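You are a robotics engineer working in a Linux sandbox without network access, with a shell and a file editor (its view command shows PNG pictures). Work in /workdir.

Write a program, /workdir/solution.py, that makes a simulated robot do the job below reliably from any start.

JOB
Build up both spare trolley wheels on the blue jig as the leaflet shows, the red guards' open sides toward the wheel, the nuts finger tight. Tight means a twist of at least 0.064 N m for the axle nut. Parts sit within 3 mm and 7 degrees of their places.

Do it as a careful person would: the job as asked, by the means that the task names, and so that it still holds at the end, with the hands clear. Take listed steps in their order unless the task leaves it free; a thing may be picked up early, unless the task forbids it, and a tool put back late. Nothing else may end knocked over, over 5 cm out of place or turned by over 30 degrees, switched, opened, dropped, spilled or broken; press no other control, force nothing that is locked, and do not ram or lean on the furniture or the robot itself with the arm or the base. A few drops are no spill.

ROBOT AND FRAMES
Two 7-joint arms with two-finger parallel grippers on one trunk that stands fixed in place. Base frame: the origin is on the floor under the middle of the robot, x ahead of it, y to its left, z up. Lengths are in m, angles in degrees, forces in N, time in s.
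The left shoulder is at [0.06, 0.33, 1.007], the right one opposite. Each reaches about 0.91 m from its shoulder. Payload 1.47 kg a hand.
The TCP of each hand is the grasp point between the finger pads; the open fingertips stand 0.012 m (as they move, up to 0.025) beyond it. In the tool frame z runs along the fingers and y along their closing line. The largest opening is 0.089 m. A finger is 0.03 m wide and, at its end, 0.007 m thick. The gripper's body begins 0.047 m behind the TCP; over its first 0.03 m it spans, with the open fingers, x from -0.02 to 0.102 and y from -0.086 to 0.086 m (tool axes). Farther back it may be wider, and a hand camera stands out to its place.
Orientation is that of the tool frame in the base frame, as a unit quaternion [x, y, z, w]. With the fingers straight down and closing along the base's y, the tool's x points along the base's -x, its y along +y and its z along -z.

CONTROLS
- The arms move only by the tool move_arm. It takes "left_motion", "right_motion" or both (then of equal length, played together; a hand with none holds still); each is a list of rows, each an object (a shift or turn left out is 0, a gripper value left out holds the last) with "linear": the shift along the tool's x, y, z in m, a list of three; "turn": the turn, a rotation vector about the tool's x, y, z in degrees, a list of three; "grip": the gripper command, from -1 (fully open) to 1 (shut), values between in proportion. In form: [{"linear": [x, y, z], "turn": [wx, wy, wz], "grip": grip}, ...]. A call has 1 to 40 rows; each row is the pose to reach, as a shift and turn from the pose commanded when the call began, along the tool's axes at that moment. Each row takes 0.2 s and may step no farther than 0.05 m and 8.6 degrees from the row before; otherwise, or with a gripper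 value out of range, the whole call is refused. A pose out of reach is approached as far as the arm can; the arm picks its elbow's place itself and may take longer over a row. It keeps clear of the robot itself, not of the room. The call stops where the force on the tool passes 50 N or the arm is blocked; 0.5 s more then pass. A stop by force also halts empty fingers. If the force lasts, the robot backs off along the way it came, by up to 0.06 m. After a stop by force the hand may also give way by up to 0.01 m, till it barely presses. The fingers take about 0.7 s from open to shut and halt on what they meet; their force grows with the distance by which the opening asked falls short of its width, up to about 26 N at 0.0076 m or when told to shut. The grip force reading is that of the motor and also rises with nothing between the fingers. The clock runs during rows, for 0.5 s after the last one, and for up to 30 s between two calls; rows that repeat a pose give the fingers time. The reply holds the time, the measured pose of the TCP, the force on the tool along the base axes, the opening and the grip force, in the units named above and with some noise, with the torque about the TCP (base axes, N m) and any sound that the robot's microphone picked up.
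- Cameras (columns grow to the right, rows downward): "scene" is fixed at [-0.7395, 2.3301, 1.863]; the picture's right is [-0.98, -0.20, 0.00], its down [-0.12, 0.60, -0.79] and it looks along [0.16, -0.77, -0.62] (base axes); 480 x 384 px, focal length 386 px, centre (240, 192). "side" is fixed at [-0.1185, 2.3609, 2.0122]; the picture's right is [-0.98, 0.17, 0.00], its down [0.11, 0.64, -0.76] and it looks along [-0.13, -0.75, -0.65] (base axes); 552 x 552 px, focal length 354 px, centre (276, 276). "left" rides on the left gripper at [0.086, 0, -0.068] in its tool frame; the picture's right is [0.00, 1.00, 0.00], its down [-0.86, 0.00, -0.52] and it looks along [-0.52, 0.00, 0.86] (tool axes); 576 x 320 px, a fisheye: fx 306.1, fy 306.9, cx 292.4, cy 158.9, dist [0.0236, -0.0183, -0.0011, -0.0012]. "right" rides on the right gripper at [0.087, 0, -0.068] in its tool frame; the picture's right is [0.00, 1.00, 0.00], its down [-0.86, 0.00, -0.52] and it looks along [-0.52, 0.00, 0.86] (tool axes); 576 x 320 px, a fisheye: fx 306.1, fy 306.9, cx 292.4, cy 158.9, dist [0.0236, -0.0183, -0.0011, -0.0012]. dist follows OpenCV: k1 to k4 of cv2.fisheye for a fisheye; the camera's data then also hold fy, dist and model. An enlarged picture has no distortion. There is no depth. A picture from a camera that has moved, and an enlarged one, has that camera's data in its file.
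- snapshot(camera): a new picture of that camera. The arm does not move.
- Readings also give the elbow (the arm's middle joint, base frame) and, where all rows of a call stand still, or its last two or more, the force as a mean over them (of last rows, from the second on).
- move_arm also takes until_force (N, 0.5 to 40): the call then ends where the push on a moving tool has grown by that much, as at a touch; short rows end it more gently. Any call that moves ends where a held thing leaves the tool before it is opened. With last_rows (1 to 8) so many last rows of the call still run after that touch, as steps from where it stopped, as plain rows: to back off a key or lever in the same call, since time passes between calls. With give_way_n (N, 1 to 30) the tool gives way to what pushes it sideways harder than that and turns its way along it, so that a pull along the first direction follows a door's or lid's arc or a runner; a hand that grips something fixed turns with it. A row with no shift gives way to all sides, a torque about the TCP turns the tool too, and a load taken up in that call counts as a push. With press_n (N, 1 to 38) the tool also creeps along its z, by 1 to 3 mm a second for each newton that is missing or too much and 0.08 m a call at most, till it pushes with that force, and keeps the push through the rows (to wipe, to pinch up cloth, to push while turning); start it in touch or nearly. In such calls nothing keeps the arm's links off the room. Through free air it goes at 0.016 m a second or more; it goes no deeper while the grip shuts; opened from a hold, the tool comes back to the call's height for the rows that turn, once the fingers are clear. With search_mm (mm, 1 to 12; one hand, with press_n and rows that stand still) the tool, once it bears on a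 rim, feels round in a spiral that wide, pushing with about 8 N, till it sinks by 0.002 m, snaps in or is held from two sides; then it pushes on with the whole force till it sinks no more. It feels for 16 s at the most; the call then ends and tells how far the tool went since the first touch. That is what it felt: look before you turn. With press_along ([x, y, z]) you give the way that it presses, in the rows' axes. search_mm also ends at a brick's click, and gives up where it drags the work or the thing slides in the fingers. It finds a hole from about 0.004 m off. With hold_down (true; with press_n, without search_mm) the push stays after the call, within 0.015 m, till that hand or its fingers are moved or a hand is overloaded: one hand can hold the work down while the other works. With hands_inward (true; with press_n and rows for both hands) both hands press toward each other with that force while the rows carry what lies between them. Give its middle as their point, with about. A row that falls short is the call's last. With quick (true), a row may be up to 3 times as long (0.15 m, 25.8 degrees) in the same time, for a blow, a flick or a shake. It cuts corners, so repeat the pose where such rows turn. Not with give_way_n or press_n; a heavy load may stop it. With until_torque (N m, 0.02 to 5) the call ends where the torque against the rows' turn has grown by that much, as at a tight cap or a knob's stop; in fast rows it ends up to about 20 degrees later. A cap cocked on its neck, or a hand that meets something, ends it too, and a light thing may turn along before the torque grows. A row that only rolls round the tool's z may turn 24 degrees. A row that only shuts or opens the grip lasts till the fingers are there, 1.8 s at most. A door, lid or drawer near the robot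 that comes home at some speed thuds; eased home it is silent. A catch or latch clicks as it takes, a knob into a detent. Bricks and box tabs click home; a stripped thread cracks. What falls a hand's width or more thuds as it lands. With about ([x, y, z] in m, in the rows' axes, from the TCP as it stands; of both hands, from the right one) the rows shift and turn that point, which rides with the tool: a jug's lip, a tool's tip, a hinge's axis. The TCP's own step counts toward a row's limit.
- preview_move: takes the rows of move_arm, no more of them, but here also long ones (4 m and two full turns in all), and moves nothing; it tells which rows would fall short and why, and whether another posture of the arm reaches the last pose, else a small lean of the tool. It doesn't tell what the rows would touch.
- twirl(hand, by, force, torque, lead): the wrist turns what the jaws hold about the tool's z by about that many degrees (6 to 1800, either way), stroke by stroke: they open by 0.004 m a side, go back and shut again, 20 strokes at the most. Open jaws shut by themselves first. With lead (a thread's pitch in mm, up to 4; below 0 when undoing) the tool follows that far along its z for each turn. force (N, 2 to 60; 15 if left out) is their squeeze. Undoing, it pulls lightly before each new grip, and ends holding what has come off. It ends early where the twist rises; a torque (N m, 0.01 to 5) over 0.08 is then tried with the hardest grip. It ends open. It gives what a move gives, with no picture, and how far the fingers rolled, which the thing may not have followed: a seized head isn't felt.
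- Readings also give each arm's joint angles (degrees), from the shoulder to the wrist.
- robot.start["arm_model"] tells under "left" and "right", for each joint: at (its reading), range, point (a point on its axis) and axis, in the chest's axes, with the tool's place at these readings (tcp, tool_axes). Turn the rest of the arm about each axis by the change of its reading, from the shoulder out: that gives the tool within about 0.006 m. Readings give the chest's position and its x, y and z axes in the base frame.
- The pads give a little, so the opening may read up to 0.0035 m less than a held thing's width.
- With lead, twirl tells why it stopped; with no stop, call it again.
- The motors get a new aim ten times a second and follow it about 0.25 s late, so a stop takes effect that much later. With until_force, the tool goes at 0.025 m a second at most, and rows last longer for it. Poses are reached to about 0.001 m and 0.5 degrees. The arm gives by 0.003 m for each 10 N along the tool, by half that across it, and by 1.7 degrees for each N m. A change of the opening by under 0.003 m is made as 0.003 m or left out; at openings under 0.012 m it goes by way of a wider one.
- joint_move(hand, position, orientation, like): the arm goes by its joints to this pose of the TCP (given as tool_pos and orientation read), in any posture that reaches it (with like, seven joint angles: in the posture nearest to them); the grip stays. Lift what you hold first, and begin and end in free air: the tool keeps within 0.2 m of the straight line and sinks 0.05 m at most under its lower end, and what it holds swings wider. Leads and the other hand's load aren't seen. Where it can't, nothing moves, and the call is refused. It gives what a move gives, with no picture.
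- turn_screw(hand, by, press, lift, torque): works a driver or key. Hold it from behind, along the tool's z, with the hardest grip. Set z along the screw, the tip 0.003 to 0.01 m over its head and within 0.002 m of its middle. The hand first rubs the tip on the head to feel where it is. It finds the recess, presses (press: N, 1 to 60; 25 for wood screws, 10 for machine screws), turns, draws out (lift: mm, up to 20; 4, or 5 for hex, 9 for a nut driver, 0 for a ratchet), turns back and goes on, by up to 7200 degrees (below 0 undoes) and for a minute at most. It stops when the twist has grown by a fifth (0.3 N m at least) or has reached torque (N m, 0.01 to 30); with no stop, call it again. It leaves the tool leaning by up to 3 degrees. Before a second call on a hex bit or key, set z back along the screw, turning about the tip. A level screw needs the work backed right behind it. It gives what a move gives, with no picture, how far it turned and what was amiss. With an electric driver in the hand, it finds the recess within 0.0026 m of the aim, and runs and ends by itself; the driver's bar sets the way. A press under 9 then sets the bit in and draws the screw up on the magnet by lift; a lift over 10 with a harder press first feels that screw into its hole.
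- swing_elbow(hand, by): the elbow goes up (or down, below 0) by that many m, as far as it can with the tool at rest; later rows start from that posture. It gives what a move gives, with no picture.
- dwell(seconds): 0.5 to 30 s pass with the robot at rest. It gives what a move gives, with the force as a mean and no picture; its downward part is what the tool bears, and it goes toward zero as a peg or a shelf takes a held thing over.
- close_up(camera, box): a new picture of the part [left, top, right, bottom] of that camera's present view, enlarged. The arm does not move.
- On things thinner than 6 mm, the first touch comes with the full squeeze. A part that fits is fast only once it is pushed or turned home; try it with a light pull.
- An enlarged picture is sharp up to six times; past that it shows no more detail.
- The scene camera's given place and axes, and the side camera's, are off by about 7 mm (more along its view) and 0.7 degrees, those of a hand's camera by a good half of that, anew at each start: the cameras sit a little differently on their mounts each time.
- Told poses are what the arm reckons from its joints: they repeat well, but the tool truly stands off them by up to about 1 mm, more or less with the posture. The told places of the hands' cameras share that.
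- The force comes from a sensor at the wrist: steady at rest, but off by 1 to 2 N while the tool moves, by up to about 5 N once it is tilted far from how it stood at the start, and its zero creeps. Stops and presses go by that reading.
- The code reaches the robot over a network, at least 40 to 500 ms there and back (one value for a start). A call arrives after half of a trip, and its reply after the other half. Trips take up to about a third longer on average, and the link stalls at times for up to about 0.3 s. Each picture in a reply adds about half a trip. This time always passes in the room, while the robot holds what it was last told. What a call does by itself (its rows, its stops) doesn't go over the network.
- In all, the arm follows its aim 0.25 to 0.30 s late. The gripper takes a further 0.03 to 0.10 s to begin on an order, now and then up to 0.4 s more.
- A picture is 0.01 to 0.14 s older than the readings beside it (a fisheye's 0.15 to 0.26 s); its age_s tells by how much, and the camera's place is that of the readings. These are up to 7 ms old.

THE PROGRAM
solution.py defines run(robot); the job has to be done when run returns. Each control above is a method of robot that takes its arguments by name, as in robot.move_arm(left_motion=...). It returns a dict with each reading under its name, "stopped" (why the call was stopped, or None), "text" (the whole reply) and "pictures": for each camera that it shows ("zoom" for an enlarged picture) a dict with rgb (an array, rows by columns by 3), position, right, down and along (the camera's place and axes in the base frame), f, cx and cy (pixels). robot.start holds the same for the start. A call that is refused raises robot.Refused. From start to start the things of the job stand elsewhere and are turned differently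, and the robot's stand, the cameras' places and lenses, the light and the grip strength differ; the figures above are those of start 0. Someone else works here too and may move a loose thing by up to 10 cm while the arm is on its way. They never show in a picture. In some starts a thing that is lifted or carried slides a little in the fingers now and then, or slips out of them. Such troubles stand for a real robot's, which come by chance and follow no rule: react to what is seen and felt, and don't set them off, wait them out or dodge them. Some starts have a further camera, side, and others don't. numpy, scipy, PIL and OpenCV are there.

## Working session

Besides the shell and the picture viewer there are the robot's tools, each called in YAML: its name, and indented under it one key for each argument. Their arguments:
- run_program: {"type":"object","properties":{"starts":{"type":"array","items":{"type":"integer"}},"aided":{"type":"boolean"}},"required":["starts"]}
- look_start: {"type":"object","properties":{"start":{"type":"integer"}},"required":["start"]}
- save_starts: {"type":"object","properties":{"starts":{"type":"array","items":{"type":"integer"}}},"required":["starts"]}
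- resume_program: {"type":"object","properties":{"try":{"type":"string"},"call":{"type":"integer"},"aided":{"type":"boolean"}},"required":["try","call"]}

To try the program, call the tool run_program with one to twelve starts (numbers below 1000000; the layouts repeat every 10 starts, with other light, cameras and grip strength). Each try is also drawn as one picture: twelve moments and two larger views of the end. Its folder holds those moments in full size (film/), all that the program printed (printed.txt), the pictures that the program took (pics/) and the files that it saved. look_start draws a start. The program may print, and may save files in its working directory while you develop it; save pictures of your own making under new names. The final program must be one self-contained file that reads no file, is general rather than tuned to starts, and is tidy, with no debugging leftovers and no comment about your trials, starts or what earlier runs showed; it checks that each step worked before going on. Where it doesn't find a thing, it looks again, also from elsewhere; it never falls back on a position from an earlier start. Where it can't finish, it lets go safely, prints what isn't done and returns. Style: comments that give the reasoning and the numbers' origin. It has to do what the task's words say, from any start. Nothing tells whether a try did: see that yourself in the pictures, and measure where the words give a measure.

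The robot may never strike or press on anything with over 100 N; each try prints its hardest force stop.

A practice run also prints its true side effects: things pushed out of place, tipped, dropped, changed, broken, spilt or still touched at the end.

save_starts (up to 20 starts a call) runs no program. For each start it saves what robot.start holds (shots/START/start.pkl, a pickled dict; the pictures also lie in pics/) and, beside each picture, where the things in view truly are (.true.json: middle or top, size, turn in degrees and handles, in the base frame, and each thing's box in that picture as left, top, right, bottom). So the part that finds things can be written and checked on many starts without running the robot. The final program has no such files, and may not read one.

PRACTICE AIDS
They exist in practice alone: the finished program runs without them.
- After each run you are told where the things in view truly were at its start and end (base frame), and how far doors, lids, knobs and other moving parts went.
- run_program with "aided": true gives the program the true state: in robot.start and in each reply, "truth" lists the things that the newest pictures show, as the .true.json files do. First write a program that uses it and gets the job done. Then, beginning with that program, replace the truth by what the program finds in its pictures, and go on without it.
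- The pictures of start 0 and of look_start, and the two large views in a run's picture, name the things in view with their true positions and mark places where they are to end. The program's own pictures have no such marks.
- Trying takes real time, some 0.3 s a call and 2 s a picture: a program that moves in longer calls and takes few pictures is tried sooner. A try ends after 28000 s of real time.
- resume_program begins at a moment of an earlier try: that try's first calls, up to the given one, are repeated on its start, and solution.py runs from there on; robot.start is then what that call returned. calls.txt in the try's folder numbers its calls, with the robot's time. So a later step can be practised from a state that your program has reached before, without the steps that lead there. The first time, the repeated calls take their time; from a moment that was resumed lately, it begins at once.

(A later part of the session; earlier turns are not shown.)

```bash
cd /workdir; cat src/e_plan.py
```

```text
# ---------------------------------------------------------------- the bench

WALL_GAP = 0.04  # from the bench's right edge to the wall beside it (felt with the hand)
BOARD, JIG, SOCKET_TOP = 0.010, 0.014, 0.0243  # heights over the bench
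PIXEL = 2 * MM
CELL = 0.04  # a sweep tries each shape once in each such square; an enlarged picture holds 3 by 3 of them
LEVELS = (0, 9, 18)  # mm over the bench: parts stand on it, on the boards or on their pegs
TILE = 0.09  # a hunt takes a pair of pictures of each such square


def way_to(area):
    """How far each pixel of a map lies from an area."""
    return ndimage.distance_transform_edt(~area) * PIXEL if area.any() else np.full(area.shape, np.inf)


def room_in(area):
    return way_to(~area)


def cheapest_way(cost, start, goal):
    """The cells of a map (as flat indices) that lead from start to goal at the least cost."""
    index = np.arange(cost.size).reshape(cost.shape)
    pairs = [(index[1:], index[:-1], 1), (index[:, 1:], index[:, :-1], 1),
             (index[1:, 1:], index[:-1, :-1], 1.41), (index[1:, :-1], index[:-1, 1:], 1.41)]
    a, b, length = np.hstack([[a.ravel(), b.ravel(), np.full(a.size, length)] for a, b, length in pairs])
    a, b = a.astype(int), b.astype(int)
    graph = sparse.csr_matrix(((cost.flat[a] + cost.flat[b]) * length, (a, b)), (cost.size, cost.size))
    onward, way = dijkstra(graph, directed=False, indices=goal, return_predecessors=True)[1], [start]
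    while way[-1] != goal:
        way.append(onward[way[-1]])
    return way


class Ground:
    """A map of the bench, pieced together from wide pictures; rows run along x, columns along y."""

    def __init__(self, sockets=()):
        self.level = np.mean([socket.top[2] - SOCKET_TOP for socket in sockets]) if sockets else BENCH
        self.points = [0.44, -0.7, self.level] + np.moveaxis(np.mgrid[:320, :680, :1][..., 0], 0, -1) * PIXEL
        self.blue = self.top = self.jig = np.zeros(self.points.shape[:2], bool)
        self.height, self.wall = np.zeros(self.blue.shape), -np.inf
        if sockets:  # the jig is as blue as the bench: it measures 0.24 by 0.10 m round its sockets
            along = unit(sockets[0].place - sockets[1].place)
            off = self.points - (sockets[0].place + sockets[1].place) / 2
            self.jig = (abs(off @ along) < 0.12) & (abs(off @ np.cross(along, UP)) < 0.05)

    def blue_in(self, view, rise):
        """Where the picture shows the bare top, if all in it lay so high over the bench."""
        points = self.points + UP * rise
        seen = view.shows(points) & (abs(points - view.place - [0.04, 0, 0])[..., :2] < (0.24, 0.36)).all(-1)
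        redrawn = cv2.remap(view.rgb, view.project(points).astype(np.float32), None, cv2.INTER_LINEAR)
        tone = np.log(cv2.GaussianBlur(redrawn, (0, 0), 0.7) + 8.0)
        # The top is the bluest large thing in view, whatever the colour cast; in these logarithms grey
        # lies some 0.4 below it.
        blueness = tone[..., 2] - tone[..., 0]
        blueness -= np.percentile(blueness[seen & (points[..., 0] > 0.52)], 80)
        labels, _ = ndimage.label(ndimage.binary_opening(seen & (blueness > -0.17), np.ones((3, 3))))
        return labels == np.argmax([0, *np.bincount(labels.ravel())[1:]])

    def add(self, view):
        # What a board hides at the bench's level and also at that of its own top is just its footprint.
        self.blue = self.blue | self.blue_in(view, 0) | self.blue_in(view, BOARD)
        # Things on the bench lie within the hull of the blue.  So does the leaflet at the back, beyond the
        # jig and the boards; unlike them it has no blue behind it.
        hull = cv2.convexHull(np.argwhere(self.blue)[:, ::-1].astype(np.int32))
        self.top = cv2.fillConvexPoly(np.zeros(self.blue.shape, np.uint8), hull, 1) > 0
        self.top &= (np.cumsum(self.blue[::-1], 0)[::-1] > 0) | (self.points[..., 0] < 0.8)
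        covered = self.top & ~self.blue
        boards = covered & (way_to(room_in(covered) > 0.055) < 0.08)  # wider than a wheel; out to the corners
        self.height = np.maximum(BOARD * boards, JIG * self.jig)
        self.off_top = way_to(self.top)
        self.wall = self.points[0, int(np.percentile(self.blue.argmax(1)[self.blue.any(1)], 20)), 1] - WALL_GAP

    def pixel_of(self, points):
        index = np.rint((points - self.points[0, 0])[..., :2] / PIXEL).astype(int)
        return tuple(np.clip(index, 0, np.array(self.blue.shape) - 1).T)

    def under(self, points):
        return self.level + self.height[self.pixel_of(points)]

    def near_top(self, point, within):
        """False for the floor, the next bench and the leaflet with its pictures of parts."""
        return self.off_top[self.pixel_of(point)] < within


class Bench:
    """The two arms, and what they have seen of the bench."""

    def __init__(self, robot):
        self.left, self.right = self.arms = Arm(robot, "left"), Arm(robot, "right")
        self.ground = Ground()
        self.loose = []  # parts still to be fitted
        self.fixed = []  # sockets, fitted parts and emptied pegs
        self.mistaken = []  # finds that a closer look did not bear out

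    def make_way_for(self, arm):
        for other in self.arms:
            if other is not arm:
                other.rest()
        return arm

    def found(self, shape):
        return sorted((part for part in self.loose if part.shape is shape), key=lambda part: -part.support)

    # -- the sweep, for upright parts

    def note(self, fit, view):
        """Keep a find, unless a thing with more edges to show for it lies on the same line of sight.

        A bearing's inner ring, for one, passes for a spacer."""
        def in_line(thing):
            return np.linalg.norm(np.cross(unit(fit.middle - view.place), thing.middle - fit.middle)) < 0.015

        rivals = list(filter(in_line, self.loose))
        known = self.fixed + [find for find in self.mistaken if find.shape is fit.shape]
        if not any(map(in_line, known)) and all(fit.evidence > rival.evidence for rival in rivals):
            self.loose = [part for part in self.loose if part not in rivals] + [fit]
            dbg(view, [fit], 'find', False)  # DEV

    def scan(self, view, cell, shapes):
        ray = unit(cell - view.place)
        for shape in shapes:
            middle = view.on_level(view.project(cell), self.ground.level + shape.height / 2)
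            levels = LEVELS if shape.radius > 0.01 else LEVELS[1:2]  # a small part looks the same at all of them
            guesses = variants(Fit(shape, middle - UP * shape.height / 2), levels, range(0, 60, 15), ray)
            fit = locate(view, guesses, 0.6 * CELL, (0.03, 0.004, 0))
            if fit.support > SURE and self.ground.near_top(fit.place, shape.radius + 0.005):
                self.note(fit, view)

    def sweep(self, shapes, near, shift=0.0):
        """Look the bench over for these shapes, beginning round the point near; yields after each picture.

        From 0.36 m up, each lookout has two rows of three tiles in the part of the picture that the fingers
        leave clear.  With a shift, all is seen from elsewhere and under other glints."""
        def squares(middle, size, rows):
            return sorted((middle + size * np.array([x, y, 0]) for x in rows for y in (-1, 0, 1)),
                          key=lambda square: apart(square, near))

        shift = np.array([0.4 * shift, shift, self.ground.level])
        blocks = [(shift + [x, y, 0.015], shift + [eye, max(y, -0.32), 0.36], lean)
                  for x, eye, lean in ((0.61, 0.64, 17), (0.85, 0.77, 31)) for y in (-0.42, -0.06, 0.3)]
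        for middle, eye, lean in sorted(blocks, key=lambda block: apart(block[0], near)):
            arm, axes = self.make_way_for(self.left if eye[1] > 0.1 else self.right), hand_axes(0, lean)
            arm.travel(eye - axes @ arm.mount[0], axes, step=0.04, grip=-1)
            self.ground.add(arm.wide_view())
            self.right.wall = self.ground.wall
            for tile in squares(middle, 3 * CELL, (-0.5, 0.5)):
                cells = [cell for cell in squares(tile, CELL, (-1, 0, 1)) if self.ground.near_top(cell, CELL)]
                if cells:
                    view = arm.close_view(tile, 2 * CELL)
                    for cell in cells:
                        self.scan(view, cell, shapes)
                    yield

    def search(self, shapes, near, enough):
        """Sweep until enough() holds, from other lookouts if need be."""
        return enough() or any(enough() for shift in (0.05, 0.0) for _ in self.sweep(shapes, near, shift))

    # -- the hunt, for a part that may lie any way

    def look_twice(self, spot, radius, back):
        """Enlarged pictures of what lies within radius of spot, from two places 0.14 m apart and 0.23 m up."""
        arm = self.make_way_for(self.left if spot[1] > 0 else self.right)
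        # The hand leans more the farther out it looks: near the robot, a lean would straighten the wrist.
        above = np.array([0.36 + spot[0] / 2 - back, max(spot[1], self.ground.wall + 0.2), self.ground.level + 0.23])
        axes, views = hand_axes(0, 22 + np.degrees(np.arctan2(spot[0] - above[0], 0.22))), []
        for eye in sorted((above + [0, aside, 0] for aside in (-0.07, 0.07)), key=lambda eye: apart(eye, arm.place)):
            arm.travel(eye - axes @ arm.mount[0], axes, grip=-1)
            views.append(arm.close_view(spot, radius))
        return views

    def could_lie(self, fit):
        """Not off the bench, sunk into it, or where some other thing is."""
        filling = fit.carry(fit.shape.filling)
        return (self.ground.near_top(fit.middle, fit.shape.radius + 0.005)
                and filling[:, 2].min() > self.ground.level - 0.004
                and all(apart(fit.middle, part.middle) > min(part.shape.radius, 0.012) for part in self.loose)
                and all(thing.contains(filling).mean() < 0.2 for thing in self.loose + self.fixed))

    def recognise(self, views, shape, spot, most_tilt):
        """The best match in a pair of views, at any height up to that of a full stack."""
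        small = [view.shrunk(spot, 44 / shape.size) for view in views]
        heights = shape.radius / 2 + np.arange(0.003, 0.062, 0.016)
        middles = [Fit(shape, at_height(spot, self.ground.level + height - shape.height / 2)) for height in heights]
        spins = (0, 20, 40) if shape is NUT else (0,)
        guesses = [guess for fit in middles for guess in attitudes(fit, most_tilt, 10 if shape is BOLT else 15, spins)]
        roughs = []
        for rough in filter(self.could_lie, itertools.islice(match_pair(small, guesses, TILE / 2, 0.008), 400)):
            if len(roughs) < 3 and all(np.linalg.norm(rough.middle - other.middle) + np.linalg.norm(rough.top - other.top)
                                       > shape.size / 3 for other in roughs):
                roughs.append(rough)
        fits = [settle_pair(views, rough) for rough in roughs]
        dbg(views[0], fits, 'tile')  # DEV
        return max(filter(self.could_lie, fits), key=lambda fit: fit.support, default=middles[0])

    def hunt(self, shape, near, reach):
        """The exact pose of a part that is not among the known ones, in widening rings round near; or None."""
        steps = np.arange(-round(reach / TILE), round(reach / TILE) + 1) * TILE
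        spots = [spot for spot in grid(near[0] + steps, near[1] + steps, [self.ground.level + 0.02])
                 if self.ground.near_top(spot, TILE / 2)]
        for spot, back in sorted(itertools.product(spots, (0.0, 0.04)), key=lambda way: apart(way[0], near) + way[1]):
            views = self.look_twice(spot, TILE / 2 + shape.size / 2 + 0.012, back)
            for most_tilt in (0, 90):
                fit = self.recognise(views, shape, spot, most_tilt)
                if fit.support > LIKELY:
                    close = self.look_twice(fit.middle, shape.size / 2 + 0.014, back)
                    fit = settle_pair(close, fit)
                    dbg(close[0], [fit], 'hunt')  # DEV
                    if fit.support > SURE and self.could_lie(fit):
                        return fit
        return None

    # -- room to move in

    def headroom(self, points, margin=0.0, but=None):
        """By how much these points clear the things under them; loose ones are known to some 4 mm only."""
        roofs = ([thing.roof(points, margin) for thing in self.fixed]
                 + [part.roof(points, margin + 0.004) + 0.002 for part in self.loose if part is not but])
        return (points[:, 2] - np.max(roofs, 0)).min()

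    def off_wall(self, arm, place, axes, points):
        """The room left beside the wall; the forearm's end reaches 0.086 m round the wrist (felt on the wall)."""
        return min(points[:, 1].min(), arm.wrist(place, axes)[1] - 0.086) - self.ground.wall - 0.008

    def free_spot(self, shape):
        """A bare place for a part, as near as may be to where both arms work best."""
        points = self.ground.points
        room = room_in(self.ground.blue & ~self.ground.jig)
        for thing in self.loose + self.fixed:
            room = np.minimum(room, apart(points, thing.middle) - thing.shape.size / 2)
        cost = apart(points, np.array([0.56, -0.12])) + 20 * np.maximum(shape.size / 2 + 0.03 - room, 0)
        return points.reshape(-1, 3)[cost.argmin()]

    def route(self, arm, start, goal, radius):
        """Points 10 mm apart that lead a part over ground where it would land flat and harm nothing, if it fell."""
        ground, coarse = self.ground, np.s_[::5, ::5]
        points, flat = ground.points[coarse], room_in(ndimage.laplace(ground.height) == 0)[coarse]
        cost = 1.0 + 8 * (flat < radius + 0.012)
        for thing in self.loose + self.fixed:
            gap, tall = apart(points, thing.middle) - thing.shape.radius - radius, thing.top[2] > ground.level + 0.035
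            cost = np.maximum(cost, 30 * (gap < 0.025) if tall else 9 * (gap < 0.012))
        cost += 30 * (room_in(ground.top)[coarse] < radius + 0.015) + 10 * (points[..., 1] < ground.wall + 0.13)
        cost += 300 * (apart(points, arm.shoulder) > max(apart(start, arm.shoulder), apart(goal, arm.shoulder)) + 0.01)
        cells = cheapest_way(cost, apart(points, start).argmin(), apart(points, goal).argmin())
        way = ndimage.uniform_filter1d(points.reshape(-1, 3)[cells], 3, axis=0, mode="nearest")
        return np.vstack([at_height(start, ground.level), way[1:-1], at_height(goal, ground.level)])
```

```bash
cd /workdir; cat src/f_grasp.py
```

```text
# ---------------------------------------------------------------- taking and carrying

# The leaflet's steps.  Lengths: the width that is gripped; how far below the part's top the fingertips go; its seat
# over the bolt's foot; and how far over that it may be let go, where the fingers can't follow it down.
Step = collections.namedtuple("Step", "name shape width depth seat fall")
STEPS = [Step(name, shape, *np.array(lengths) * MM) for name, shape, *lengths in (
    ("bolt", BOLT, 8, 19, 0, 0.5),
    ("lower guard", GUARD_UP, 51.5, 7.5, 5, 20),
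    ("lower bearing", BEARING, 22, 5, 8, 24),
    ("spacer", SPACER, 12.4, 7.5, 15, 22),
    ("wheel", WHEEL, 29, 6.5, 8, 8),  # by its hub: the tyre is wider than the jaws open
    ("upper bearing", BEARING, 22, 4.5, 25, 10),
    ("upper guard", GUARD_DOWN, 51.5, 7, 26, 7.5),
    ("nut", NUT, 13, 4.5, 35.3, 5))]
SOCKET_DEPTH = 0.0042
PLAY = 0.009  # the fingers pass a part with half of this to spare on each side
DIP = 1.5 * MM  # a leaning finger's corner goes this much lower than the point that it grips with
LYING = 55  # degrees of tilt from which a part counts as lying on its side
LOW = 0.033  # a part is carried this high over the bench: just over the others on their pegs

# The hand's pose on the part, and where that takes the part's foot with which axes of the hand.
Grasp = collections.namedtuple("Grasp", "arm place axes goal goal_axes onto_jig")


def bolt_foot(socket):
    return socket.top - UP * SOCKET_DEPTH


def grip_places(step, part, axes):
    """Places of the TCP at which a hand with these axes has the part between its pads, the firmest first."""
    def on_axis(share):
        return part.top - part.axes[:, 2] * share * step.depth

    if part.tilt > LYING:  # the fingers' lower corners have to get under its widest line
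        corner = finger_corner(step.width) * [np.sign(axes[2, 0]) or 1, 1, 1]
        return [on_axis(share) - way_out(axes) * under * MM - axes @ corner
                for under in (5, 4, 3, 2.2) for share in (0.75, 1.2, 0.4)]
    slope = axes[:, 0] @ part.axes[:, 2]
    edge = finger_corner(step.width) * [np.sign(slope) * max(0, 1 - DIP / 0.015 / max(abs(slope), 1e-3)), 1, 1]
    return [on_axis(share) - axes @ edge for share in (1, 0.8)]


class Handler(Bench):
    """Takes parts and carries them."""

    def __init__(self, robot):
        super().__init__(robot)
        self.held = None  # the part in the hand: arm, step, and its pose in the tool frame
        self.stray = None  # the place of a part that fell, or is not as it was seen
        self.missed = []  # the hand's axes in the grasps that failed in this step

    # -- planning

    def clearance(self, step, place, axes, but=None):
        """How much lower the hand could be, shut on the part or opened."""
        points = np.vstack([hand_points(step.width + play) for play in (MM, PLAY)]) @ axes.T + place
        return min(self.headroom(points, but=but), (points[:, 2] - self.ground.under(points)).min())

    def can_take(self, arm, step, part, place, axes):
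        points, rim = hand_points(step.width + PLAY) @ axes.T + place, part.hull[:24]
        sunk = max(0, (self.ground.under(rim) - rim[:, 2]).min())  # then the map or the first look is wrong
        way_in = points + way_out(axes) * np.arange(0, 0.04, 0.004)[:, None, None]
        return ((points[:, 2] - self.ground.under(points)).min() > -sunk and self.off_wall(arm, place, axes, points) > 0
                and all(self.headroom(stage, but=part) > 0 for stage in way_in[::4]) and not part.contains(way_in).any())

    def goals(self, step, part, socket):
        """Where to take a part, with the hand's leans to it that suit and the height that it may be let go from.

        If no one grasp gets it onto the jig, it is stood in a handier place, or first laid there lengthwise."""
        shape, spot = step.shape, self.free_spot(step.shape)
        # A nut is turned about the tool's axis, and under a steep lean a bolt tips in the fingers as it goes in.
        leans = range(1, 5) if shape is NUT else range(0, 46 if shape is BOLT else 63, 2)
        yield Fit(shape, bolt_foot(socket) + UP * step.seat, socket.axes), leans, step.fall, True
        yield Fit(shape, spot), range(-30, 63, 2), 0.003 if shape is BOLT else 0.013, False
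        if part.tilt > LYING:
            lying = part.moved(spot - at_height(part.middle, part.hull[:, 2].min()))
            yield lying, [*range(-120, -59, 4), *range(60, 121, 4)], 0.003, False

    def ways(self, step, part, leans, like):
        """Arms and axes to take a part with, the least awkward first; failed closing directions come late."""
        ways, spins = [], range(0, 360, 5)
        if step.shape is NUT:  # by its flats; lying on one of them, by its corners
            spins = range(0, 360, 30) if part.tilt > LYING else range(30, 360, 60)
        for spin, lean in itertools.product(spins, leans):
            axes = part.axes @ hand_axes(spin, lean)
            cost = sum(40 * (abs(axes[:, 1] @ tried[:, 1]) > 0.9) + 40 * alike(axes, tried) for tried in self.missed)
            ways += [(cost + arm.awkwardness(part.middle, axes), arm, axes) for arm in self.arms
                     if like is None or arm is like.arm and alike(axes, like.axes)]
        return [(arm, axes) for cost, arm, axes in sorted(ways, key=lambda way: way[0]) if cost < np.inf]

    def plan(self, step, part, socket, like=None):
        """The first grasp that the arm can reach at both ends, with the hand clear of everything else."""
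        for goal, leans, fall, onto_jig in self.goals(step, part, socket):
            on_thread = onto_jig and step.shape is NUT
            for (arm, axes), turn in itertools.product(self.ways(step, part, leans, like), (0, 30, -30)):
                for place in grip_places(step, part, axes):
                    held = part.into(place, axes)
                    end_axes = goal.axes @ held.axes.T
                    swing = arm.heading_to(goal.place) + turn - arm.heading_of(goal.place, end_axes)
                    # A bolt's head fits its socket six ways; one degree of lean gives the reach to the farther nut.
                    end_axes = rot_z(swing - wrap(swing, 60) * (onto_jig and step.shape is BOLT)) @ end_axes
                    end_axes = hand_axes(arm.heading_of(goal.place, end_axes), 1) if on_thread else end_axes
                    end = goal.middle - end_axes @ held.middle
                    if (min(arm.spare_reach(place, axes), arm.spare_reach(end, end_axes) + 0.008 * on_thread) > 0.01
                            and self.can_take(arm, step, part, place, axes)
                            and self.clearance(step, end, end_axes, part) > -fall):
                        print('   plan', arm.side, 'turn %.0f lean %.0f awk %.0f; end lean %.0f' % (arm.heading_of(place, axes) - arm.heading_to(place), np.degrees(np.arcsin(axes[2, 0])), arm.awkwardness(place, axes), np.degrees(np.arcsin(end_axes[2, 0]))), 'jig' if onto_jig else 'relay', (held.place * 1000).round(1))  # DEV
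                        return Grasp(arm, place, axes, end + end_axes @ held.place, end_axes, onto_jig)
        raise Trouble("there is no way to take it")

    # -- taking

    def cruise(self):
        """A height of the TCP at which the fingers pass over everything."""
        return max(CRUISE, *(thing.hull[:, 2].max() + 0.048 for thing in self.loose + self.fixed))

    def inspect(self, step, part, grasp):
        """Bring the open hand over a part that the sweep found, and measure it from two places on the way."""
        arm, axes, size = grasp.arm, grasp.axes, step.shape.size / 2
        over = grasp.place + UP * (step.depth + 0.012)
        aside = over + UP * 0.028 - 0.035 * forward(axes)
        aside += UP * max(0, 0.008 - self.clearance(step, aside, axes))
        arm.travel(aside, axes, self.cruise(), grip=grip_for(step.width + PLAY))
        first = arm.close_view(part.middle, size + 0.016)
        seen = locate(first, variants(part, range(-9, 16, 3), (-10, 0, 10), part.middle - first.place), 0.014,
                      (0.02, 0.004, 0))
        dbg(first, [seen], 'first')  # DEV
        if seen.support > LIKELY:
            over += seen.place - part.place
            arm.go((at_height(over, arm.aim[2]), axes), (over, axes))
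            second = arm.close_view(seen.middle, size + 0.008)
            seen = locate(second, variants(seen, range(-4, 5, 2), along=seen.middle - first.place), 0.003,
                          (0.005, 0.004, 0))
            dbg(second, [seen], 'second')  # DEV
            if seen.support > LIKELY:
                return refine([first, second], seen, (0.003, 0.003, 0))
        self.mistaken.append(part)
        raise Trouble("it is not as it was seen")

    def take(self, step, part, socket, measured):
        """Close the fingers on a part.  Until that has worked, it counts as astray."""
        self.loose = [other for other in self.loose if other is not part]
        self.stray = part.middle
        grasp = self.plan(step, part, socket)
        arm = self.make_way_for(grasp.arm)
        arm.rest()
        if not measured:
            part = self.inspect(step, part, grasp)
            dbg(None, [part], 'both', False)  # DEV
            grasp = self.plan(step, part, socket, grasp)
        self.missed.append(grasp.axes)
        lowest = (hand_points(step.width + PLAY) @ grasp.axes[2]).min() + grasp.place[2]
        over = grasp.place + way_out(grasp.axes) * (part.hull[:, 2].max() + 0.003 - lowest) / way_out(grasp.axes)[2]
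        height = max(self.cruise(), over[2]) if measured else arm.aim[2]
        arm.travel(over, grasp.axes, height, grip=grip_for(step.width + PLAY), rest=0)
        arm.go((grasp.place, grasp.axes), step=2.5 * MM, rest=0, until_force=6)
        if np.linalg.norm(arm.place - grasp.place) > 2 * MM:
            raise Trouble("the fingers met something on their way down")
        arm.shut()
        if not -0.0035 < arm.opening - step.width < 0.0025:
            arm.set_fingers(step.width + PLAY)
            raise Trouble("the fingers did not close on it")
        held = part.into(arm.place, arm.axes)
        self.held, self.stray = (arm, step, held.moved(np.array([0, -held.middle[1], 0]))), None
        self.missed.pop()
        if not measured and part.place[2] > self.ground.level + BOARD + 0.001:
            self.fixed.append(Fit(peg_for(step.shape), at_height(part.place, self.ground.level + BOARD)))
        return grasp

    # -- carrying

    def in_hand(self):
        """Look at the held part, which may have slid, and return its pose in the tool frame."""
        arm, step, held = self.held
        if arm.opening < step.width - 0.0035:
            raise Slipped("it slipped out of the fingers")
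        guess = held.out_of(arm.place, arm.axes)
        view = arm.close_view(guess.middle, step.shape.size / 2 + 0.01)
        fit = locate(view, [guess], 0.003, (0.002, 0.0007, 2))
        dbg(view, [fit], 'held')  # DEV
        if fit.support < SURE:
            tilted = [guess.moved(turn=rot(arm.axes[:, 1] * np.radians(tilt))) for tilt in range(-30, 31, 6)]
            guesses = [raised for guess in tilted for raised in variants(guess, range(-12, 7, 3))]
            fit = max(fit, locate(view, guesses, 0.01, (0.005, 0.002, 4)), key=lambda fit: fit.support)
            dbg(view, [fit], 'held_wide')  # DEV
        if fit.support > LIKELY:
            print('   slid', ((fit.middle - guess.middle) @ arm.axes * 1000).round(2), Rotation.from_matrix(arm.axes.T @ fit.axes @ guess.axes.T @ arm.axes).as_rotvec(degrees=True).round(1))  # DEV
            self.held = arm, step, fit.into(arm.place, arm.axes)
        return self.held[2]

    def carry(self, foot, axes, **options):
        """Take the held part's foot to this place at 0.1 m/s, low and by a safe route, 8 mm over all on the way."""
        arm, step, held = self.held
        goal, load = foot - axes @ held.place, np.vstack([hand_points(step.width), held.hull, held.carry(held.shape.filling)])
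        way = self.route(arm, arm.aim + arm.aim_axes @ held.middle, goal + axes @ held.middle, step.shape.radius)
        swing = Rotation.from_matrix(axes @ arm.aim_axes.T).magnitude()
        count = int(max(len(way) / 1.5, np.degrees(swing) / 7)) + 1
        way = np.stack([np.interp(np.linspace(0, len(way) - 1, count + 1), range(len(way)), x) for x in way.T], 1)
        places, turns = [], arm.turns_to(goal, axes, count)
        for spot, turned in zip(way, turns):
            points = load @ turned.T
            place = at_height(spot - turned @ held.middle, self.ground.level + LOW - points[:, 2].min())
            place[1] -= min(0, self.off_wall(arm, place, turned, points + place))
            places.append(place + UP * max(0, 0.008 - self.headroom(points + place, 0.01)))
        places = np.array(places)
        places[:, 2] = ndimage.maximum_filter1d(places[:, 2], 3)
        try:
            arm.go(*zip(places, turns), (at_height(goal, max(goal[2], places[-1, 2])), axes), (goal, axes),
                   step=0.022, far=True, **options)
        except Slipped:  # the arm stops some 30 mm farther on
            self.stray = way[max(0, apart(places, arm.place).argmin() - 2)]
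            raise

    def lift(self):
        arm = self.held[0]
        if arm.shift(way_out(arm.aim_axes) * 0.014, step=0.005, rest=0, until_force=15):
            raise Trouble("it does not come off")

    def let_go(self):
        arm, step, held = self.held
        self.held = None
        arm.set_fingers(step.width + PLAY)
        return held.out_of(arm.place, arm.axes)

    def put_down(self, foot, axes):
        """Lower the part onto the bench until it or a finger touches; it is the first choice from then on."""
        arm = self.held[0]
        self.carry(foot + UP * 0.022, axes, rest=0)
        arm.lower(0.034, 4)
        part = self.let_go()
        self.loose.append(part.moved(UP * (self.ground.level - part.hull[:, 2].min())))
        self.loose[-1].support = 1.0
        arm.rise(self.cruise())
```

```bash
cd /workdir; cat src/g_job.py; cat scratch/dev.py; cat scratch/lib.py scratch/hl.py scratch/t20.py scratch/x13.py
```

```text
# ---------------------------------------------------------------- the job

TWIST = 0.1  # N m: half as much again as the 0.064 that the job asks for
THREAD = 1.25  # mm, the pitch of M8
SHORT = 0.068  # so far short of the bolt, the camera looks almost straight down on it, past even a wheel


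class Job(Handler):
    def __init__(self, robot):
        super().__init__(robot)
        self.robot = robot
        self.sockets = {}
        self.to_do = [(step, side) for step in STEPS for side in ("left", "right")]
        self.last_seen = {}  # where to begin the search for a shape

    def prepare(self):
        """Find the jig, calibrate both cameras on it, and look the bench over."""
        def pair():
            """The jig's sockets stand 0.13 m apart; a wheel's hub alone may pass for one."""
            return next((sorted(two, key=lambda socket: -socket.place[1])
                         for two in itertools.combinations(self.found(SOCKET), 2)
                         if abs(apart(two[0].place, two[1].place) - 0.13) < 0.012), None)

        for arm in self.arms:
            arm.rest(first_move=True)
        if not self.search([SOCKET], np.array([0.62, -0.06, BENCH]), pair):
            raise Fatal("the jig was not found")
        self.sockets = {arm.side: self.make_way_for(arm).calibrate(socket) for arm, socket in zip(self.arms, pair())}
        self.loose, self.fixed = [], list(self.sockets.values())
        self.ground = Ground(self.fixed)
        for _ in self.sweep(PARTS, np.array([0.6, -0.5, BENCH])):
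            pass
        for part in self.loose: print('   loose', NAMES[part.shape], (part.place * 1000).round(), round(part.support, 2))  # DEV
        dbg_ground(self)  # DEV

    def find(self, step, socket):
        """A part for this step, and whether its pose is exact.  One that went astray comes first: it may be in the way."""
        shape, wanted = step.shape, {step.shape for step, _ in self.to_do}
        near = self.last_seen.get(shape, socket.place) if self.stray is None else self.stray
        part = None if self.stray is None else self.hunt(shape, near, TILE)
        self.stray = None
        if not part and self.search([shape for shape in PARTS if shape in wanted], near, lambda: self.found(shape)):
            return self.found(shape)[0], False
        part = part or self.hunt(shape, near, 1.0)
        if not part:
            raise Fatal("it was not found")
        return part, True

    # -- fitting

    def find_axis(self, arm, step, socket):
        """The place of the bolt's foot, and the socket's turn, as this arm sees them from where it is."""
        guess = socket if step.shape is BOLT else Fit(BOLT_END, bolt_foot(socket))
        view = arm.close_view(guess.top, guess.shape.radius + 0.006)
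        fit = locate(view, [guess], 0.004, (0.004, 0.0003, 0))
        dbg(view, [fit], 'axis')  # DEV
        if fit.support < LIKELY:
            raise Trouble("its place on the jig can't be seen")
        return at_height(fit.place, bolt_foot(socket)[2]), fit.yaw

    def square_up(self, axes):
        """The axes nearest to these in which the held part stands upright."""
        part = self.held[2].out_of(0.0, axes)
        return axes if part.tilt < 2 else rot(unit(np.cross(part.axes[:, 2], UP)) * np.radians(part.tilt)) @ axes

    def bring_over(self, socket, axes):
        """Bring the held part 4 mm over its place, by the look of both; returns the place of the bolt's foot."""
        arm, step, _ = self.held
        mouth = SOCKET_DEPTH if step.shape is BOLT else BOLT.height
        self.carry(bolt_foot(socket) + UP * (mouth + 0.009) - SHORT * forward(axes), axes)
        foot, yaw = self.find_axis(arm, step, socket)
        held = self.in_hand()
        if step.shape is not NUT:
            axes = self.square_up(axes)
        elif held.out_of(0.0, axes).tilt > 7:
            raise Trouble("it is askew in the fingers")
        if step.shape is BOLT:
            axes = rot_z(wrap(yaw - held.out_of(0.0, axes).yaw, 60)) @ axes
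        place = foot + UP * mouth - axes @ held.place
        arm.go((at_height(arm.aim, place[2] + 0.009), axes), (place + UP * 0.009, axes), (place + UP * 0.004, axes),
               step=0.02, rest=1)
        print('   off', ((arm.place + arm.axes @ held.place - foot) * 1000).round(2))  # DEV
        if apart(arm.place, place) > 2 * MM:
            raise Trouble("the arm fell short")
        return foot

    def slide_on(self, socket, axes):
        """Lower the held part onto its place as far as the fingers can go along; True if it went."""
        arm, step, _ = self.held
        foot = self.bring_over(socket, axes)

        def proud():
            return (arm.place + arm.axes @ self.held[2].place - foot)[2] - step.seat

        def to_go():
            return min(proud(), self.clearance(step, arm.place, arm.axes))

        def is_on():
            return to_go() < 1.5 * MM or proud() < step.fall

        for push in (lambda: arm.lower(to_go(), 6), lambda: arm.lower(to_go(), 12), lambda: is_on() or arm.feel_in()):
            # A part that is stopped short may have slid in the fingers instead; a bolt's thin shank readily does.
            if to_go() > 1.2 * MM and push() and (step.shape is BOLT or not is_on()):
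                self.in_hand()
            print('   off', ((arm.place + arm.axes @ self.held[2].place - foot) * 1000).round(2), 'to go', round(to_go() * 1000, 1))  # DEV
        return is_on()

    def twirl(self, arm, by, lead):
        """True if the twist rose to 0.08 N m; for more, twirl grips so hard that it tips the stack."""
        reply = arm.take(self.robot.twirl(hand=arm.side, by=by, force=15, torque=0.08, lead=lead))
        return "torque asked for" in reply["text"]

    def grip_nut(self, arm, place, axes):
        """Shut the fingers on the nut; returns the twist that the wrist read while they were open."""
        arm.go((place, axes), grip=grip_for(NUT.size + PLAY))
        zero = arm.read("torque")[2]
        arm.shut()
        if arm.opening < NUT.size - 0.0035:
            raise Trouble("it fell off the bolt")
        return zero

    def tighten(self, arm):
        """Start the held nut on the thread and run it down, some 1600 degrees, until it bears TWIST.

        Between twirls the hand goes back to the bolt's axis and feels for the guard, to grip the nut's full height."""
        if not arm.lower(0.008, 3, 0.7 * MM):
            raise Trouble("it does not meet the bolt")
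        axis, axes = arm.place, arm.axes
        self.held, self.stray = None, axis
        self.twirl(arm, 300, THREAD)
        for _ in range(6):
            arm.go((at_height(axis, arm.aim[2] + MM), axes), grip=grip_for(NUT.size + PLAY))
            if not arm.lower(0.014, 3):
                raise Trouble("the guard under it can't be felt")
            low = at_height(axis, arm.place[2] + 1.3 * MM)
            arm.shift(UP * 0.004, rest=1)
            self.grip_nut(arm, low, axes)
            if self.twirl(arm, 720, 0.1):
                zero = self.grip_nut(arm, low, arm.aim_axes)
                for _ in range(10):  # on a tight nut, each such step adds some 0.02 N m
                    arm.go((arm.aim, arm.aim_axes @ rot_z(1.5)))
                    print('   twist', arm.read("torque")[2] - zero)  # DEV
                    if arm.read("torque")[2] - zero >= TWIST:
                        return
                arm.set_fingers(NUT.size + PLAY)
        raise Trouble("it does not get tight")

    # -- checking

    def proud_by(self, arm, step, socket):
        """How far the part is seen to stand over its seat, from two places; None if it can't be made out."""
        foot, axes = bolt_foot(socket), hand_axes(arm.heading_to(socket.place), arm.least_lean(socket.top))
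        guess, views, fits = Fit(step.shape, foot + UP * step.seat, socket.axes), [], []
        if step.shape is BOLT:  # its head is sunk out of sight
            guess = Fit(BOLT_END, foot)
        arm.rise(CRUISE)
        for back in (0.0, 0.057):
            arm.travel(at_height(foot, CRUISE) - back * forward(axes), axes, grip=-1)
            views.append(arm.close_view(guess.top, guess.shape.radius + 0.012))
            fits.append(locate(views[-1], variants(guess, (0, 2, 4, 7, 10), range(0, 60, 10)), 0.0015, (0.001, 0.002, 1)))
            dbg(views[-1], fits[-1:], 'seat')  # DEV
        fit = refine(views, fits[0], (0.001, 0.002, 2))
        print('   seat', step.name, ((fit.place - guess.place) * 1000).round(2), round(max(f.support for f in fits), 2))  # DEV
        return (fit.place - guess.place)[2] if max(fit.support for fit in fits) > LIKELY else None

    def press(self, step, socket):
        """Push a part home with a finger on either side of the bolt; returns how far it is felt to stand over its seat."""
        arm, opening = self.make_way_for(self.right), 0.011
        axes = hand_axes(arm.heading_to(socket.place), 1)
        over = UP * (BOLT.height + 0.006) - axes[:, 2] * finger_length(opening)
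        arm.travel(bolt_foot(socket) + over - SHORT * forward(axes), axes, grip=grip_for(opening))
        foot, _ = self.find_axis(arm, step, socket)
        arm.go((foot + over, axes))
        top = step.seat + (0.003 if step.shape is GUARD_UP else step.shape.height)  # that guard's boss
        arm.lower(BOLT.height + 0.009 - top, 12)
        proud = (arm.place + arm.axes @ finger_corner(opening) - foot)[2] - top
        print('RES press', step.name, round(proud * 1000, 1), arm.read('force'))  # DEV
        arm.rise(CRUISE)
        return proud

    def seated(self, arm, step, socket):
        """Whether the part is in its place, by sight or else by touch.  A bearing often needs that push."""
        proud = self.proud_by(arm, step, socket)
        if step.shape is NUT:  # tight and yet high means a crossed thread
            return proud is None or proud < 3 * MM
        if proud is not None and abs(proud) < 1.2 * MM:
            return True
        return step.shape is not BOLT and abs(self.press(step, socket)) < 1.5 * MM

    # -- the steps

    def attempt(self, step, socket):
        """One go at a step; True if it is done, False if the part has only got to a better place."""
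        part, measured = self.find(step, socket)
        self.last_seen[step.shape] = part.middle
        on_axis = apart(part.middle, socket.place) < 3 * MM and part.tilt < 20
        if on_axis and step.shape is not NUT and self.seated(self.make_way_for(self.right), step, socket):
            return True
        grasp = self.take(step, part, socket, measured)
        arm = grasp.arm
        # A nut on the bolt may have caught the thread, and would lift the whole stack.
        if not (on_axis and step.shape is NUT):
            self.lift()
            if not grasp.onto_jig:
                self.put_down(grasp.goal, grasp.goal_axes)
                return False
            if step.shape is NUT:
                self.bring_over(socket, grasp.goal_axes)
            elif not any(self.slide_on(socket, grasp.goal_axes) for _ in range(3)):
                raise Trouble("it does not go on")
        if step.shape is NUT:
            self.tighten(arm)
            arm.set_fingers(step.width + PLAY)
        else:
            self.let_go()
        self.stray = socket.place
        if not self.seated(arm, step, socket):
            raise Trouble("it is not in its place")
        self.stray = None
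        return True

    def recover(self, trouble):
        """Empty the hand and raise it over whatever may have fallen, so that the step can begin anew."""
        if self.held and not isinstance(trouble, Slipped):
            arm, step, _ = self.held
            spot, axes = self.free_spot(step.shape), self.square_up(arm.aim_axes)
            with contextlib.suppress(Trouble):
                self.put_down(spot, rot_z(arm.heading_to(spot) - arm.heading_of(spot, axes)) @ axes)
        if self.held:
            part = self.let_go()
            self.stray = part.middle if self.stray is None else self.stray
        for arm in self.arms:
            if not arm.at_rest:
                arm.rise(self.ground.level + 0.16)

    def build(self):
        while self.to_do:
            step, side = self.to_do[0]
            self.missed, troubles = [], []
            for _ in range(10):
                print('STEP', step.name, side)  # DEV
                try:
                    if self.attempt(step, self.sockets[side]):
                        break
                except Fatal:
                    raise
                except Trouble as trouble:
                    print('RES trouble', step.name, side, trouble, self.robot.n)  # DEV
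                    troubles.append(str(trouble))
                    self.recover(trouble)
            else:
                raise Fatal("; ".join(dict.fromkeys(troubles)))
            self.fixed.append(Fit(step.shape, bolt_foot(self.sockets[side]) + UP * step.seat, self.sockets[side].axes))
            self.to_do.pop(0)
            if all(later.shape is not step.shape for later, _ in self.to_do):  # further finds of it were false
                self.loose = [part for part in self.loose if part.shape is not step.shape]


def run(robot):
    job = Job(robot)
    try:
        job.prepare()
        job.build()
        print("Done: both wheels are built up and their nuts are tight.")
    except (Trouble, robot.Refused) as trouble:
        print(f"Not done: {', '.join(f'{side} {step.name}' for step, side in job.to_do)}.  At the first: {trouble}.")
        with contextlib.suppress(Trouble, robot.Refused):
            job.recover(trouble)
    for arm in job.arms:
        with contextlib.suppress(Trouble, robot.Refused):
            arm.rest()

# ======== development hooks
import pickle as _pk
np.set_printoptions(suppress=True,linewidth=200)
_n=[0]
_print=print
def print(*a,**k):
    with open("log.txt","a") as f: _print(*a,file=f)
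    if a and str(a[0]).startswith(("RES","Not done","Done")): _print(*a)
NAMES={v:k for k,v in list(globals().items()) if isinstance(v,Shape)}
def dbg(view,items,name,save=True):
    im=view.rgb.copy() if save else None
    for f,col in zip(items,[(0,255,0),(255,0,255),(0,255,255),(255,255,0)]*5):
        print('   fit',name,NAMES[f.shape],(f.place*1000).round(2),'yaw %.1f tilt %.1f sup %.2f'%(f.yaw,f.tilt,f.support),'d%03d'%(_n[0]+1) if save else '')
        if not save: continue
        p,n=outline(view,f.shape,f.place,f.axes,6)
        for u,w in np.rint(view.project(p@f.axes.T+f.place)).astype(int): im[w:w+2,u:u+2]=col
    if save: _n[0]+=1; cv2.imwrite('d%03d_%s.jpg'%(_n[0],name),im[:,:,::-1])
def dbg_ground(job):
    g=job.ground; im=np.zeros(g.blue.shape+(3,),np.uint8); im[g.top]=(90,90,90); im[g.blue]=(160,90,40); im[g.height==BOARD]=(60,160,200); im[g.jig]=(255,160,0)
    for t in job.loose+job.fixed:
        r,c=g.pixel_of(t.middle); cv2.circle(im,(int(c),int(r)),int(t.shape.radius/PIXEL)+1,(0,0,255) if t in job.loose else (0,255,0),1)
    c=int(g.pixel_of(np.array([0.5,g.wall,0]))[1]); im[:,c]=255
    cv2.imwrite('ground.png',im[::-1,::-1]); print('wall',g.wall,'level',g.level)
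class _Spy:
    def __init__(s,r):
        s._r=r; s.start=dict(r.start); s.Refused=r.Refused; s.n=0; s.seen=set()
        if 'arm_model' not in s.start or 'left' not in s.start.get('pictures',{}):
            print('resumed',list(s.start)[:3])
            s.start.update(r.dwell(seconds=0.5))
            s.start['arm_model']={'left':{'point':[[0.06,0.33,0]]},'right':{'point':[[0.06,-0.33,0]]}}
            s.start['pictures']={h:r.snapshot(camera=h)['pictures'][h] for h in('left','right')}
    def __getattr__(s,k):
        def call(**kw):
            r=getattr(s._r,k)(**kw); s.n+=1
            for t in r.get('truth') or []:
                c=np.array(t['centre']); key=(t['name'],tuple(c.round(3)),round(t.get('tilt',0)))
                if key not in s.seen: s.seen.add(key); print('      truth',key[0],c,'tilt',key[2],'yaw',t.get('yaw'))
            if 't' in r:
                h=kw.get('hand') or ('left' if 'left_motion' in kw else 'right')
                opt={a:b for a,b in kw.items() if not a.endswith('_motion') and a not in('hand','position','orientation','like')}
                extra=[l for l in r['text'].split('\n') if not l.startswith(('t:','left_','right_','chest','right joints','left joints'))]
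                if 'leant' in r['text']: print('RES LEANT',s.n,extra)
                print('#%d t%.0f %s %s %s'%(s.n,r['t'],k,h,opt or ''),r[h+'_tool_pos'],'F',r[h+'_force'],'op',r[h+'_opening'],'g',r[h+'_grasp_force'],'J',np.rint(r[h+'_joint angles']).astype(int),'E%.3f'%r[h+'_elbow'][1],' '.join(extra)[:260])
            return r
        return call
_run=run
def run(robot):
    _run(_Spy(robot))
import glob,os,pickle,sys
_d=os.path.dirname(os.path.abspath(__file__))
for _f in sorted(glob.glob(_d+'/../src/*.py')): exec(compile(open(_f).read(),_f,'exec'))
np.set_printoptions(suppress=True,linewidth=170)
def told(c):
    u,_,vt=np.linalg.svd(np.array([c['right'],c['down'],c['along']],float).T); return np.array(c['position'],float),u@vt
def mkview(c,X=np.zeros(6),blind=()):
    C,R=told(c); return View(c,C+R@X[:3],R@rot(X[3:6]),blind)
def overlay(v,shape,f,col=(0,255,0),im=None,gap=5):
    im=v.rgb.copy() if im is None else im
    p,n=outline(v,shape,f.place,f.axes,gap)
    for u,w in np.rint(v.project(p@f.axes.T+f.place)).astype(int): im[w,u]=col
    return im
def crop(v,im,P,h=150):
    u,w=np.rint(v.project(P)).astype(int); im=np.pad(im,((h,h),(h,h),(0,0))); u=np.clip(u,0,im.shape[1]-2*h);w=np.clip(w,0,im.shape[0]-2*h); return im[w:w+2*h,u:u+2*h]
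def sheet(ims,cols,name='a.png',scale=1):
    ims=list(ims)
    while len(ims)%cols: ims.append(np.zeros_like(ims[0]))
    a=np.vstack([np.hstack(ims[i:i+cols]) for i in range(0,len(ims),cols)])
    if scale!=1: a=cv2.resize(a,None,fx=scale,fy=scale,interpolation=cv2.INTER_AREA if scale<1 else cv2.INTER_CUBIC)
    cv2.imwrite(os.path.join(_d,name),a[:,:,::-1])
import json,re
def loadpic(f):
    d=json.load(open(f[:-4]+'.json')); d['rgb']=cv2.imread(f)[:,:,::-1].copy(); return d
def zooms(run): return sorted(glob.glob(_d+f'/../runs/{run}/pics/*zoom.png'))
exec(open('/workdir/scratch/lib.py').read().replace("os.path.abspath(__file__)","'/workdir/scratch/lib.py'"))
import time
def dbg(*a,**k): pass
def unpack(d): return View(dict(rgb=cv2.imdecode(d['png'],1),f=d['f'][0],fy=d['f'][1],cx=d['c'][0],cy=d['c'][1]),d['place'],d['axes'],d['blind'])
def samples(runs):
    for run in runs:
        g=Ground(); g.__dict__.update(pickle.load(open(f'/workdir/runs/{run}/ground.pkl','rb')))
        for i,rec in enumerate(pickle.load(open(f'/workdir/runs/{run}/data.pkl','rb'))):
            b=Bench.__new__(Bench); b.ground=g; g.level=rec['level']; b.mistaken=[]
            k=[(Fit(globals()[n] if n else peg_for(NUT),p,a),l) for n,p,a,l in rec['known']]
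            b.loose=[f for f,l in k if l]; b.fixed=[f for f,l in k if not l]
            yield run[-2:]+'.%d'%i,b,globals()[rec['shape']],rec
def show(views,fit,name,size=220):
    out=[]
    for v in views:
        h=int(v.scale_at(fit.middle)*fit.shape.size*0.8)
        im=cv2.resize(crop(v,v.rgb,fit.middle,h),(size,size),interpolation=cv2.INTER_AREA if 2*h>size else cv2.INTER_CUBIC)
        p,n=outline(v,fit.shape,fit.place,fit.axes,max(2*h/size*6,1))
        for u,w in np.rint((v.project(fit.carry(p))-np.rint(v.project(fit.middle))+h+0.5)*size/2/h-0.5).astype(int).clip(0,size-1): im[w,u]=(0,255,0)
        cv2.putText(im,name,(2,12),0,0.4,(255,255,0),1); out.append(im)
    return out
exec(open('/workdir/scratch/hl.py').read())
ims=[]
for name,b,shape,rec in samples(sys.argv[2:]):
    t=rec['truth']; c=np.array(t['centre']); line='%s %-10s tilt %3d:'%(name,rec['shape'],t['tilt']); t0=time.time()
    for k in (0,2):
        _,spot,vs=rec['pairs'][k]; views=[unpack(v) for v in vs]; close=[unpack(v) for v in rec['pairs'][k+1][2]]
        for most in (0,90):
            f=b.recognise(views,shape,spot,most)
            line+=' [%d] e%4.1f t%2.0f s%.2f'%(most,np.linalg.norm(f.middle-c)*1000,f.tilt,f.support)
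        g=settle_pair(close,f); line+=' => e%4.1f t%2.0f s%.2f |'%(np.linalg.norm(g.middle-c)*1000,g.tilt,g.support)
        if k==0: ims+=show(close,g if np.linalg.norm(g.middle-c)<0.015 else g.moved(c-g.middle),name+' %.2f'%g.support)
    print(line,'%.0fs'%(time.time()-t0),flush=True)
sheet(ims,6,sys.argv[1])

def pack(v):
    return dict(png=cv2.imencode('.png', v.rgb)[1], f=v.focal, c=v.centre, place=v.place, axes=v.axes, blind=v.blind)

def run(robot):
    job = Job(robot)
    job.prepare()
    rng = np.random.default_rng(int(job.ground.level * 1e7) % 100000)
    g = job.ground
    TN = {BOLT: 'axle bolt', GUARD_UP: 'thread guard', GUARD_DOWN: 'thread guard', BEARING: 'ball bearing', SPACER: 'brass spacer', NUT: 'axle nut', WHEEL: 'spare wheel'}
    data = []
    edge = way_to(ndimage.laplace(g.height) != 0)
    todo = [(0, 'lie', 'flat'), (0, 'lie', 'high'), (7, 'lie', 'flat'), (3, 'lie', 'high'), (7, 'drop', 'edge'), (3, 'drop', 'high'), (2, 'drop', 'edge'), (2, 'drop', 'high'), (2, 'drop', 'flat'), (1, 'drop', 'edge'), (6, 'drop', 'edge'), (4, 'drop', 'edge')]
    dropped = []
    for k, how, where in todo:
        step = STEPS[k]
        parts = [p for p in job.found(step.shape) if p not in dropped]
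        if not parts: continue
        part = parts[0]
        try:
            job.missed = []
            grasp = job.take(step, part, job.sockets['right'], False)
            arm = grasp.arm
            job.lift()
            room = room_in(g.top)
            for t in job.loose + job.fixed: room = np.minimum(room, apart(g.points, t.middle) - t.shape.size / 2)
            ok = (room > step.shape.size / 2 + (0.025 if how == 'lie' else 0.008)) & (apart(g.points, arm.shoulder) < 0.69) & (g.points[..., 1] > g.wall + 0.16) & (g.points[..., 0] > 0.55)
            ok2 = ok & {'flat': (g.height == 0) & (edge > 0.035), 'high': (g.height > 0) & (edge > 0.012), 'edge': edge < step.shape.radius * 0.5}[where]
            cand = g.points[ok2 if ok2.any() else ok]
            spot = cand[rng.integers(len(cand))]
            lean = np.degrees(np.arcsin(grasp.axes[2, 0]))
            axes = hand_axes(arm.heading_to(spot) + rng.uniform(-30, 90) * arm.outward * (how == 'lie'), lean + (55 if how == 'lie' else 0))
            job.carry(at_height(spot, g.level + 0.05 if how == 'lie' else g.level + 0.033), axes)
            p = job.held[2].out_of(arm.place, arm.axes).middle
            job.held = None
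            arm.set_fingers(0.088 if k != 4 else 0.04)
            arm.rise(g.level + 0.16)
            views = job.look_twice(at_height(p, g.level + 0.02), 0.1, 0.0)
            truth = robot.snapshot(camera=job.left.side if p[1] > 0.05 else 'right').get('truth') or []
            ts = [t for t in truth if t['name'] == TN[step.shape] and all(apart(np.array(t['centre']), q.middle) > 0.008 for q in job.loose)]
            t = min(ts, key=lambda t: apart(np.array(t['centre']), p)) if ts else None
            c = np.array(t['centre']) if t else at_height(p, g.level + 0.01)
            print('RES', step.name, how, where, (p * 1000).round(), t and (t['centre'], t['tilt'], t['yaw']))
            rec = dict(shape=NAMES[step.shape], truth=t, known=[(NAMES.get(q.shape), q.place, q.axes, q in job.loose) for q in job.loose + job.fixed], level=g.level, pairs=[])
            for back in (0.0, 0.06):
                spot = at_height(c + rng.uniform(-0.035, 0.035, 3), g.level + 0.02)
                rec['pairs'].append(('tile', spot, [pack(v) for v in job.look_twice(spot, TILE / 2 + step.shape.size / 2 + 0.012, back)]))
                rec['pairs'].append(('close', c, [pack(v) for v in job.look_twice(c, step.shape.size / 2 + 0.014, back)]))
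            data.append(rec)
            _pk.dump(data, open('data.pkl', 'wb'))
            f = Fit(step.shape, c - UP * step.shape.height / 2); f = f.moved(turn=rot([0, np.radians(t['tilt'] if t else 0), 0]))
            job.loose.append(f); dropped.append(f)
        except Trouble as e:
            print('RES trouble', step.name, e, robot.n); job.recover(e); job.stray = None
    _pk.dump(dict(blue=g.blue, top=g.top, height=g.height, wall=g.wall, off_top=g.off_top), open('ground.pkl', 'wb'))
    job.make_way_for(None)
```

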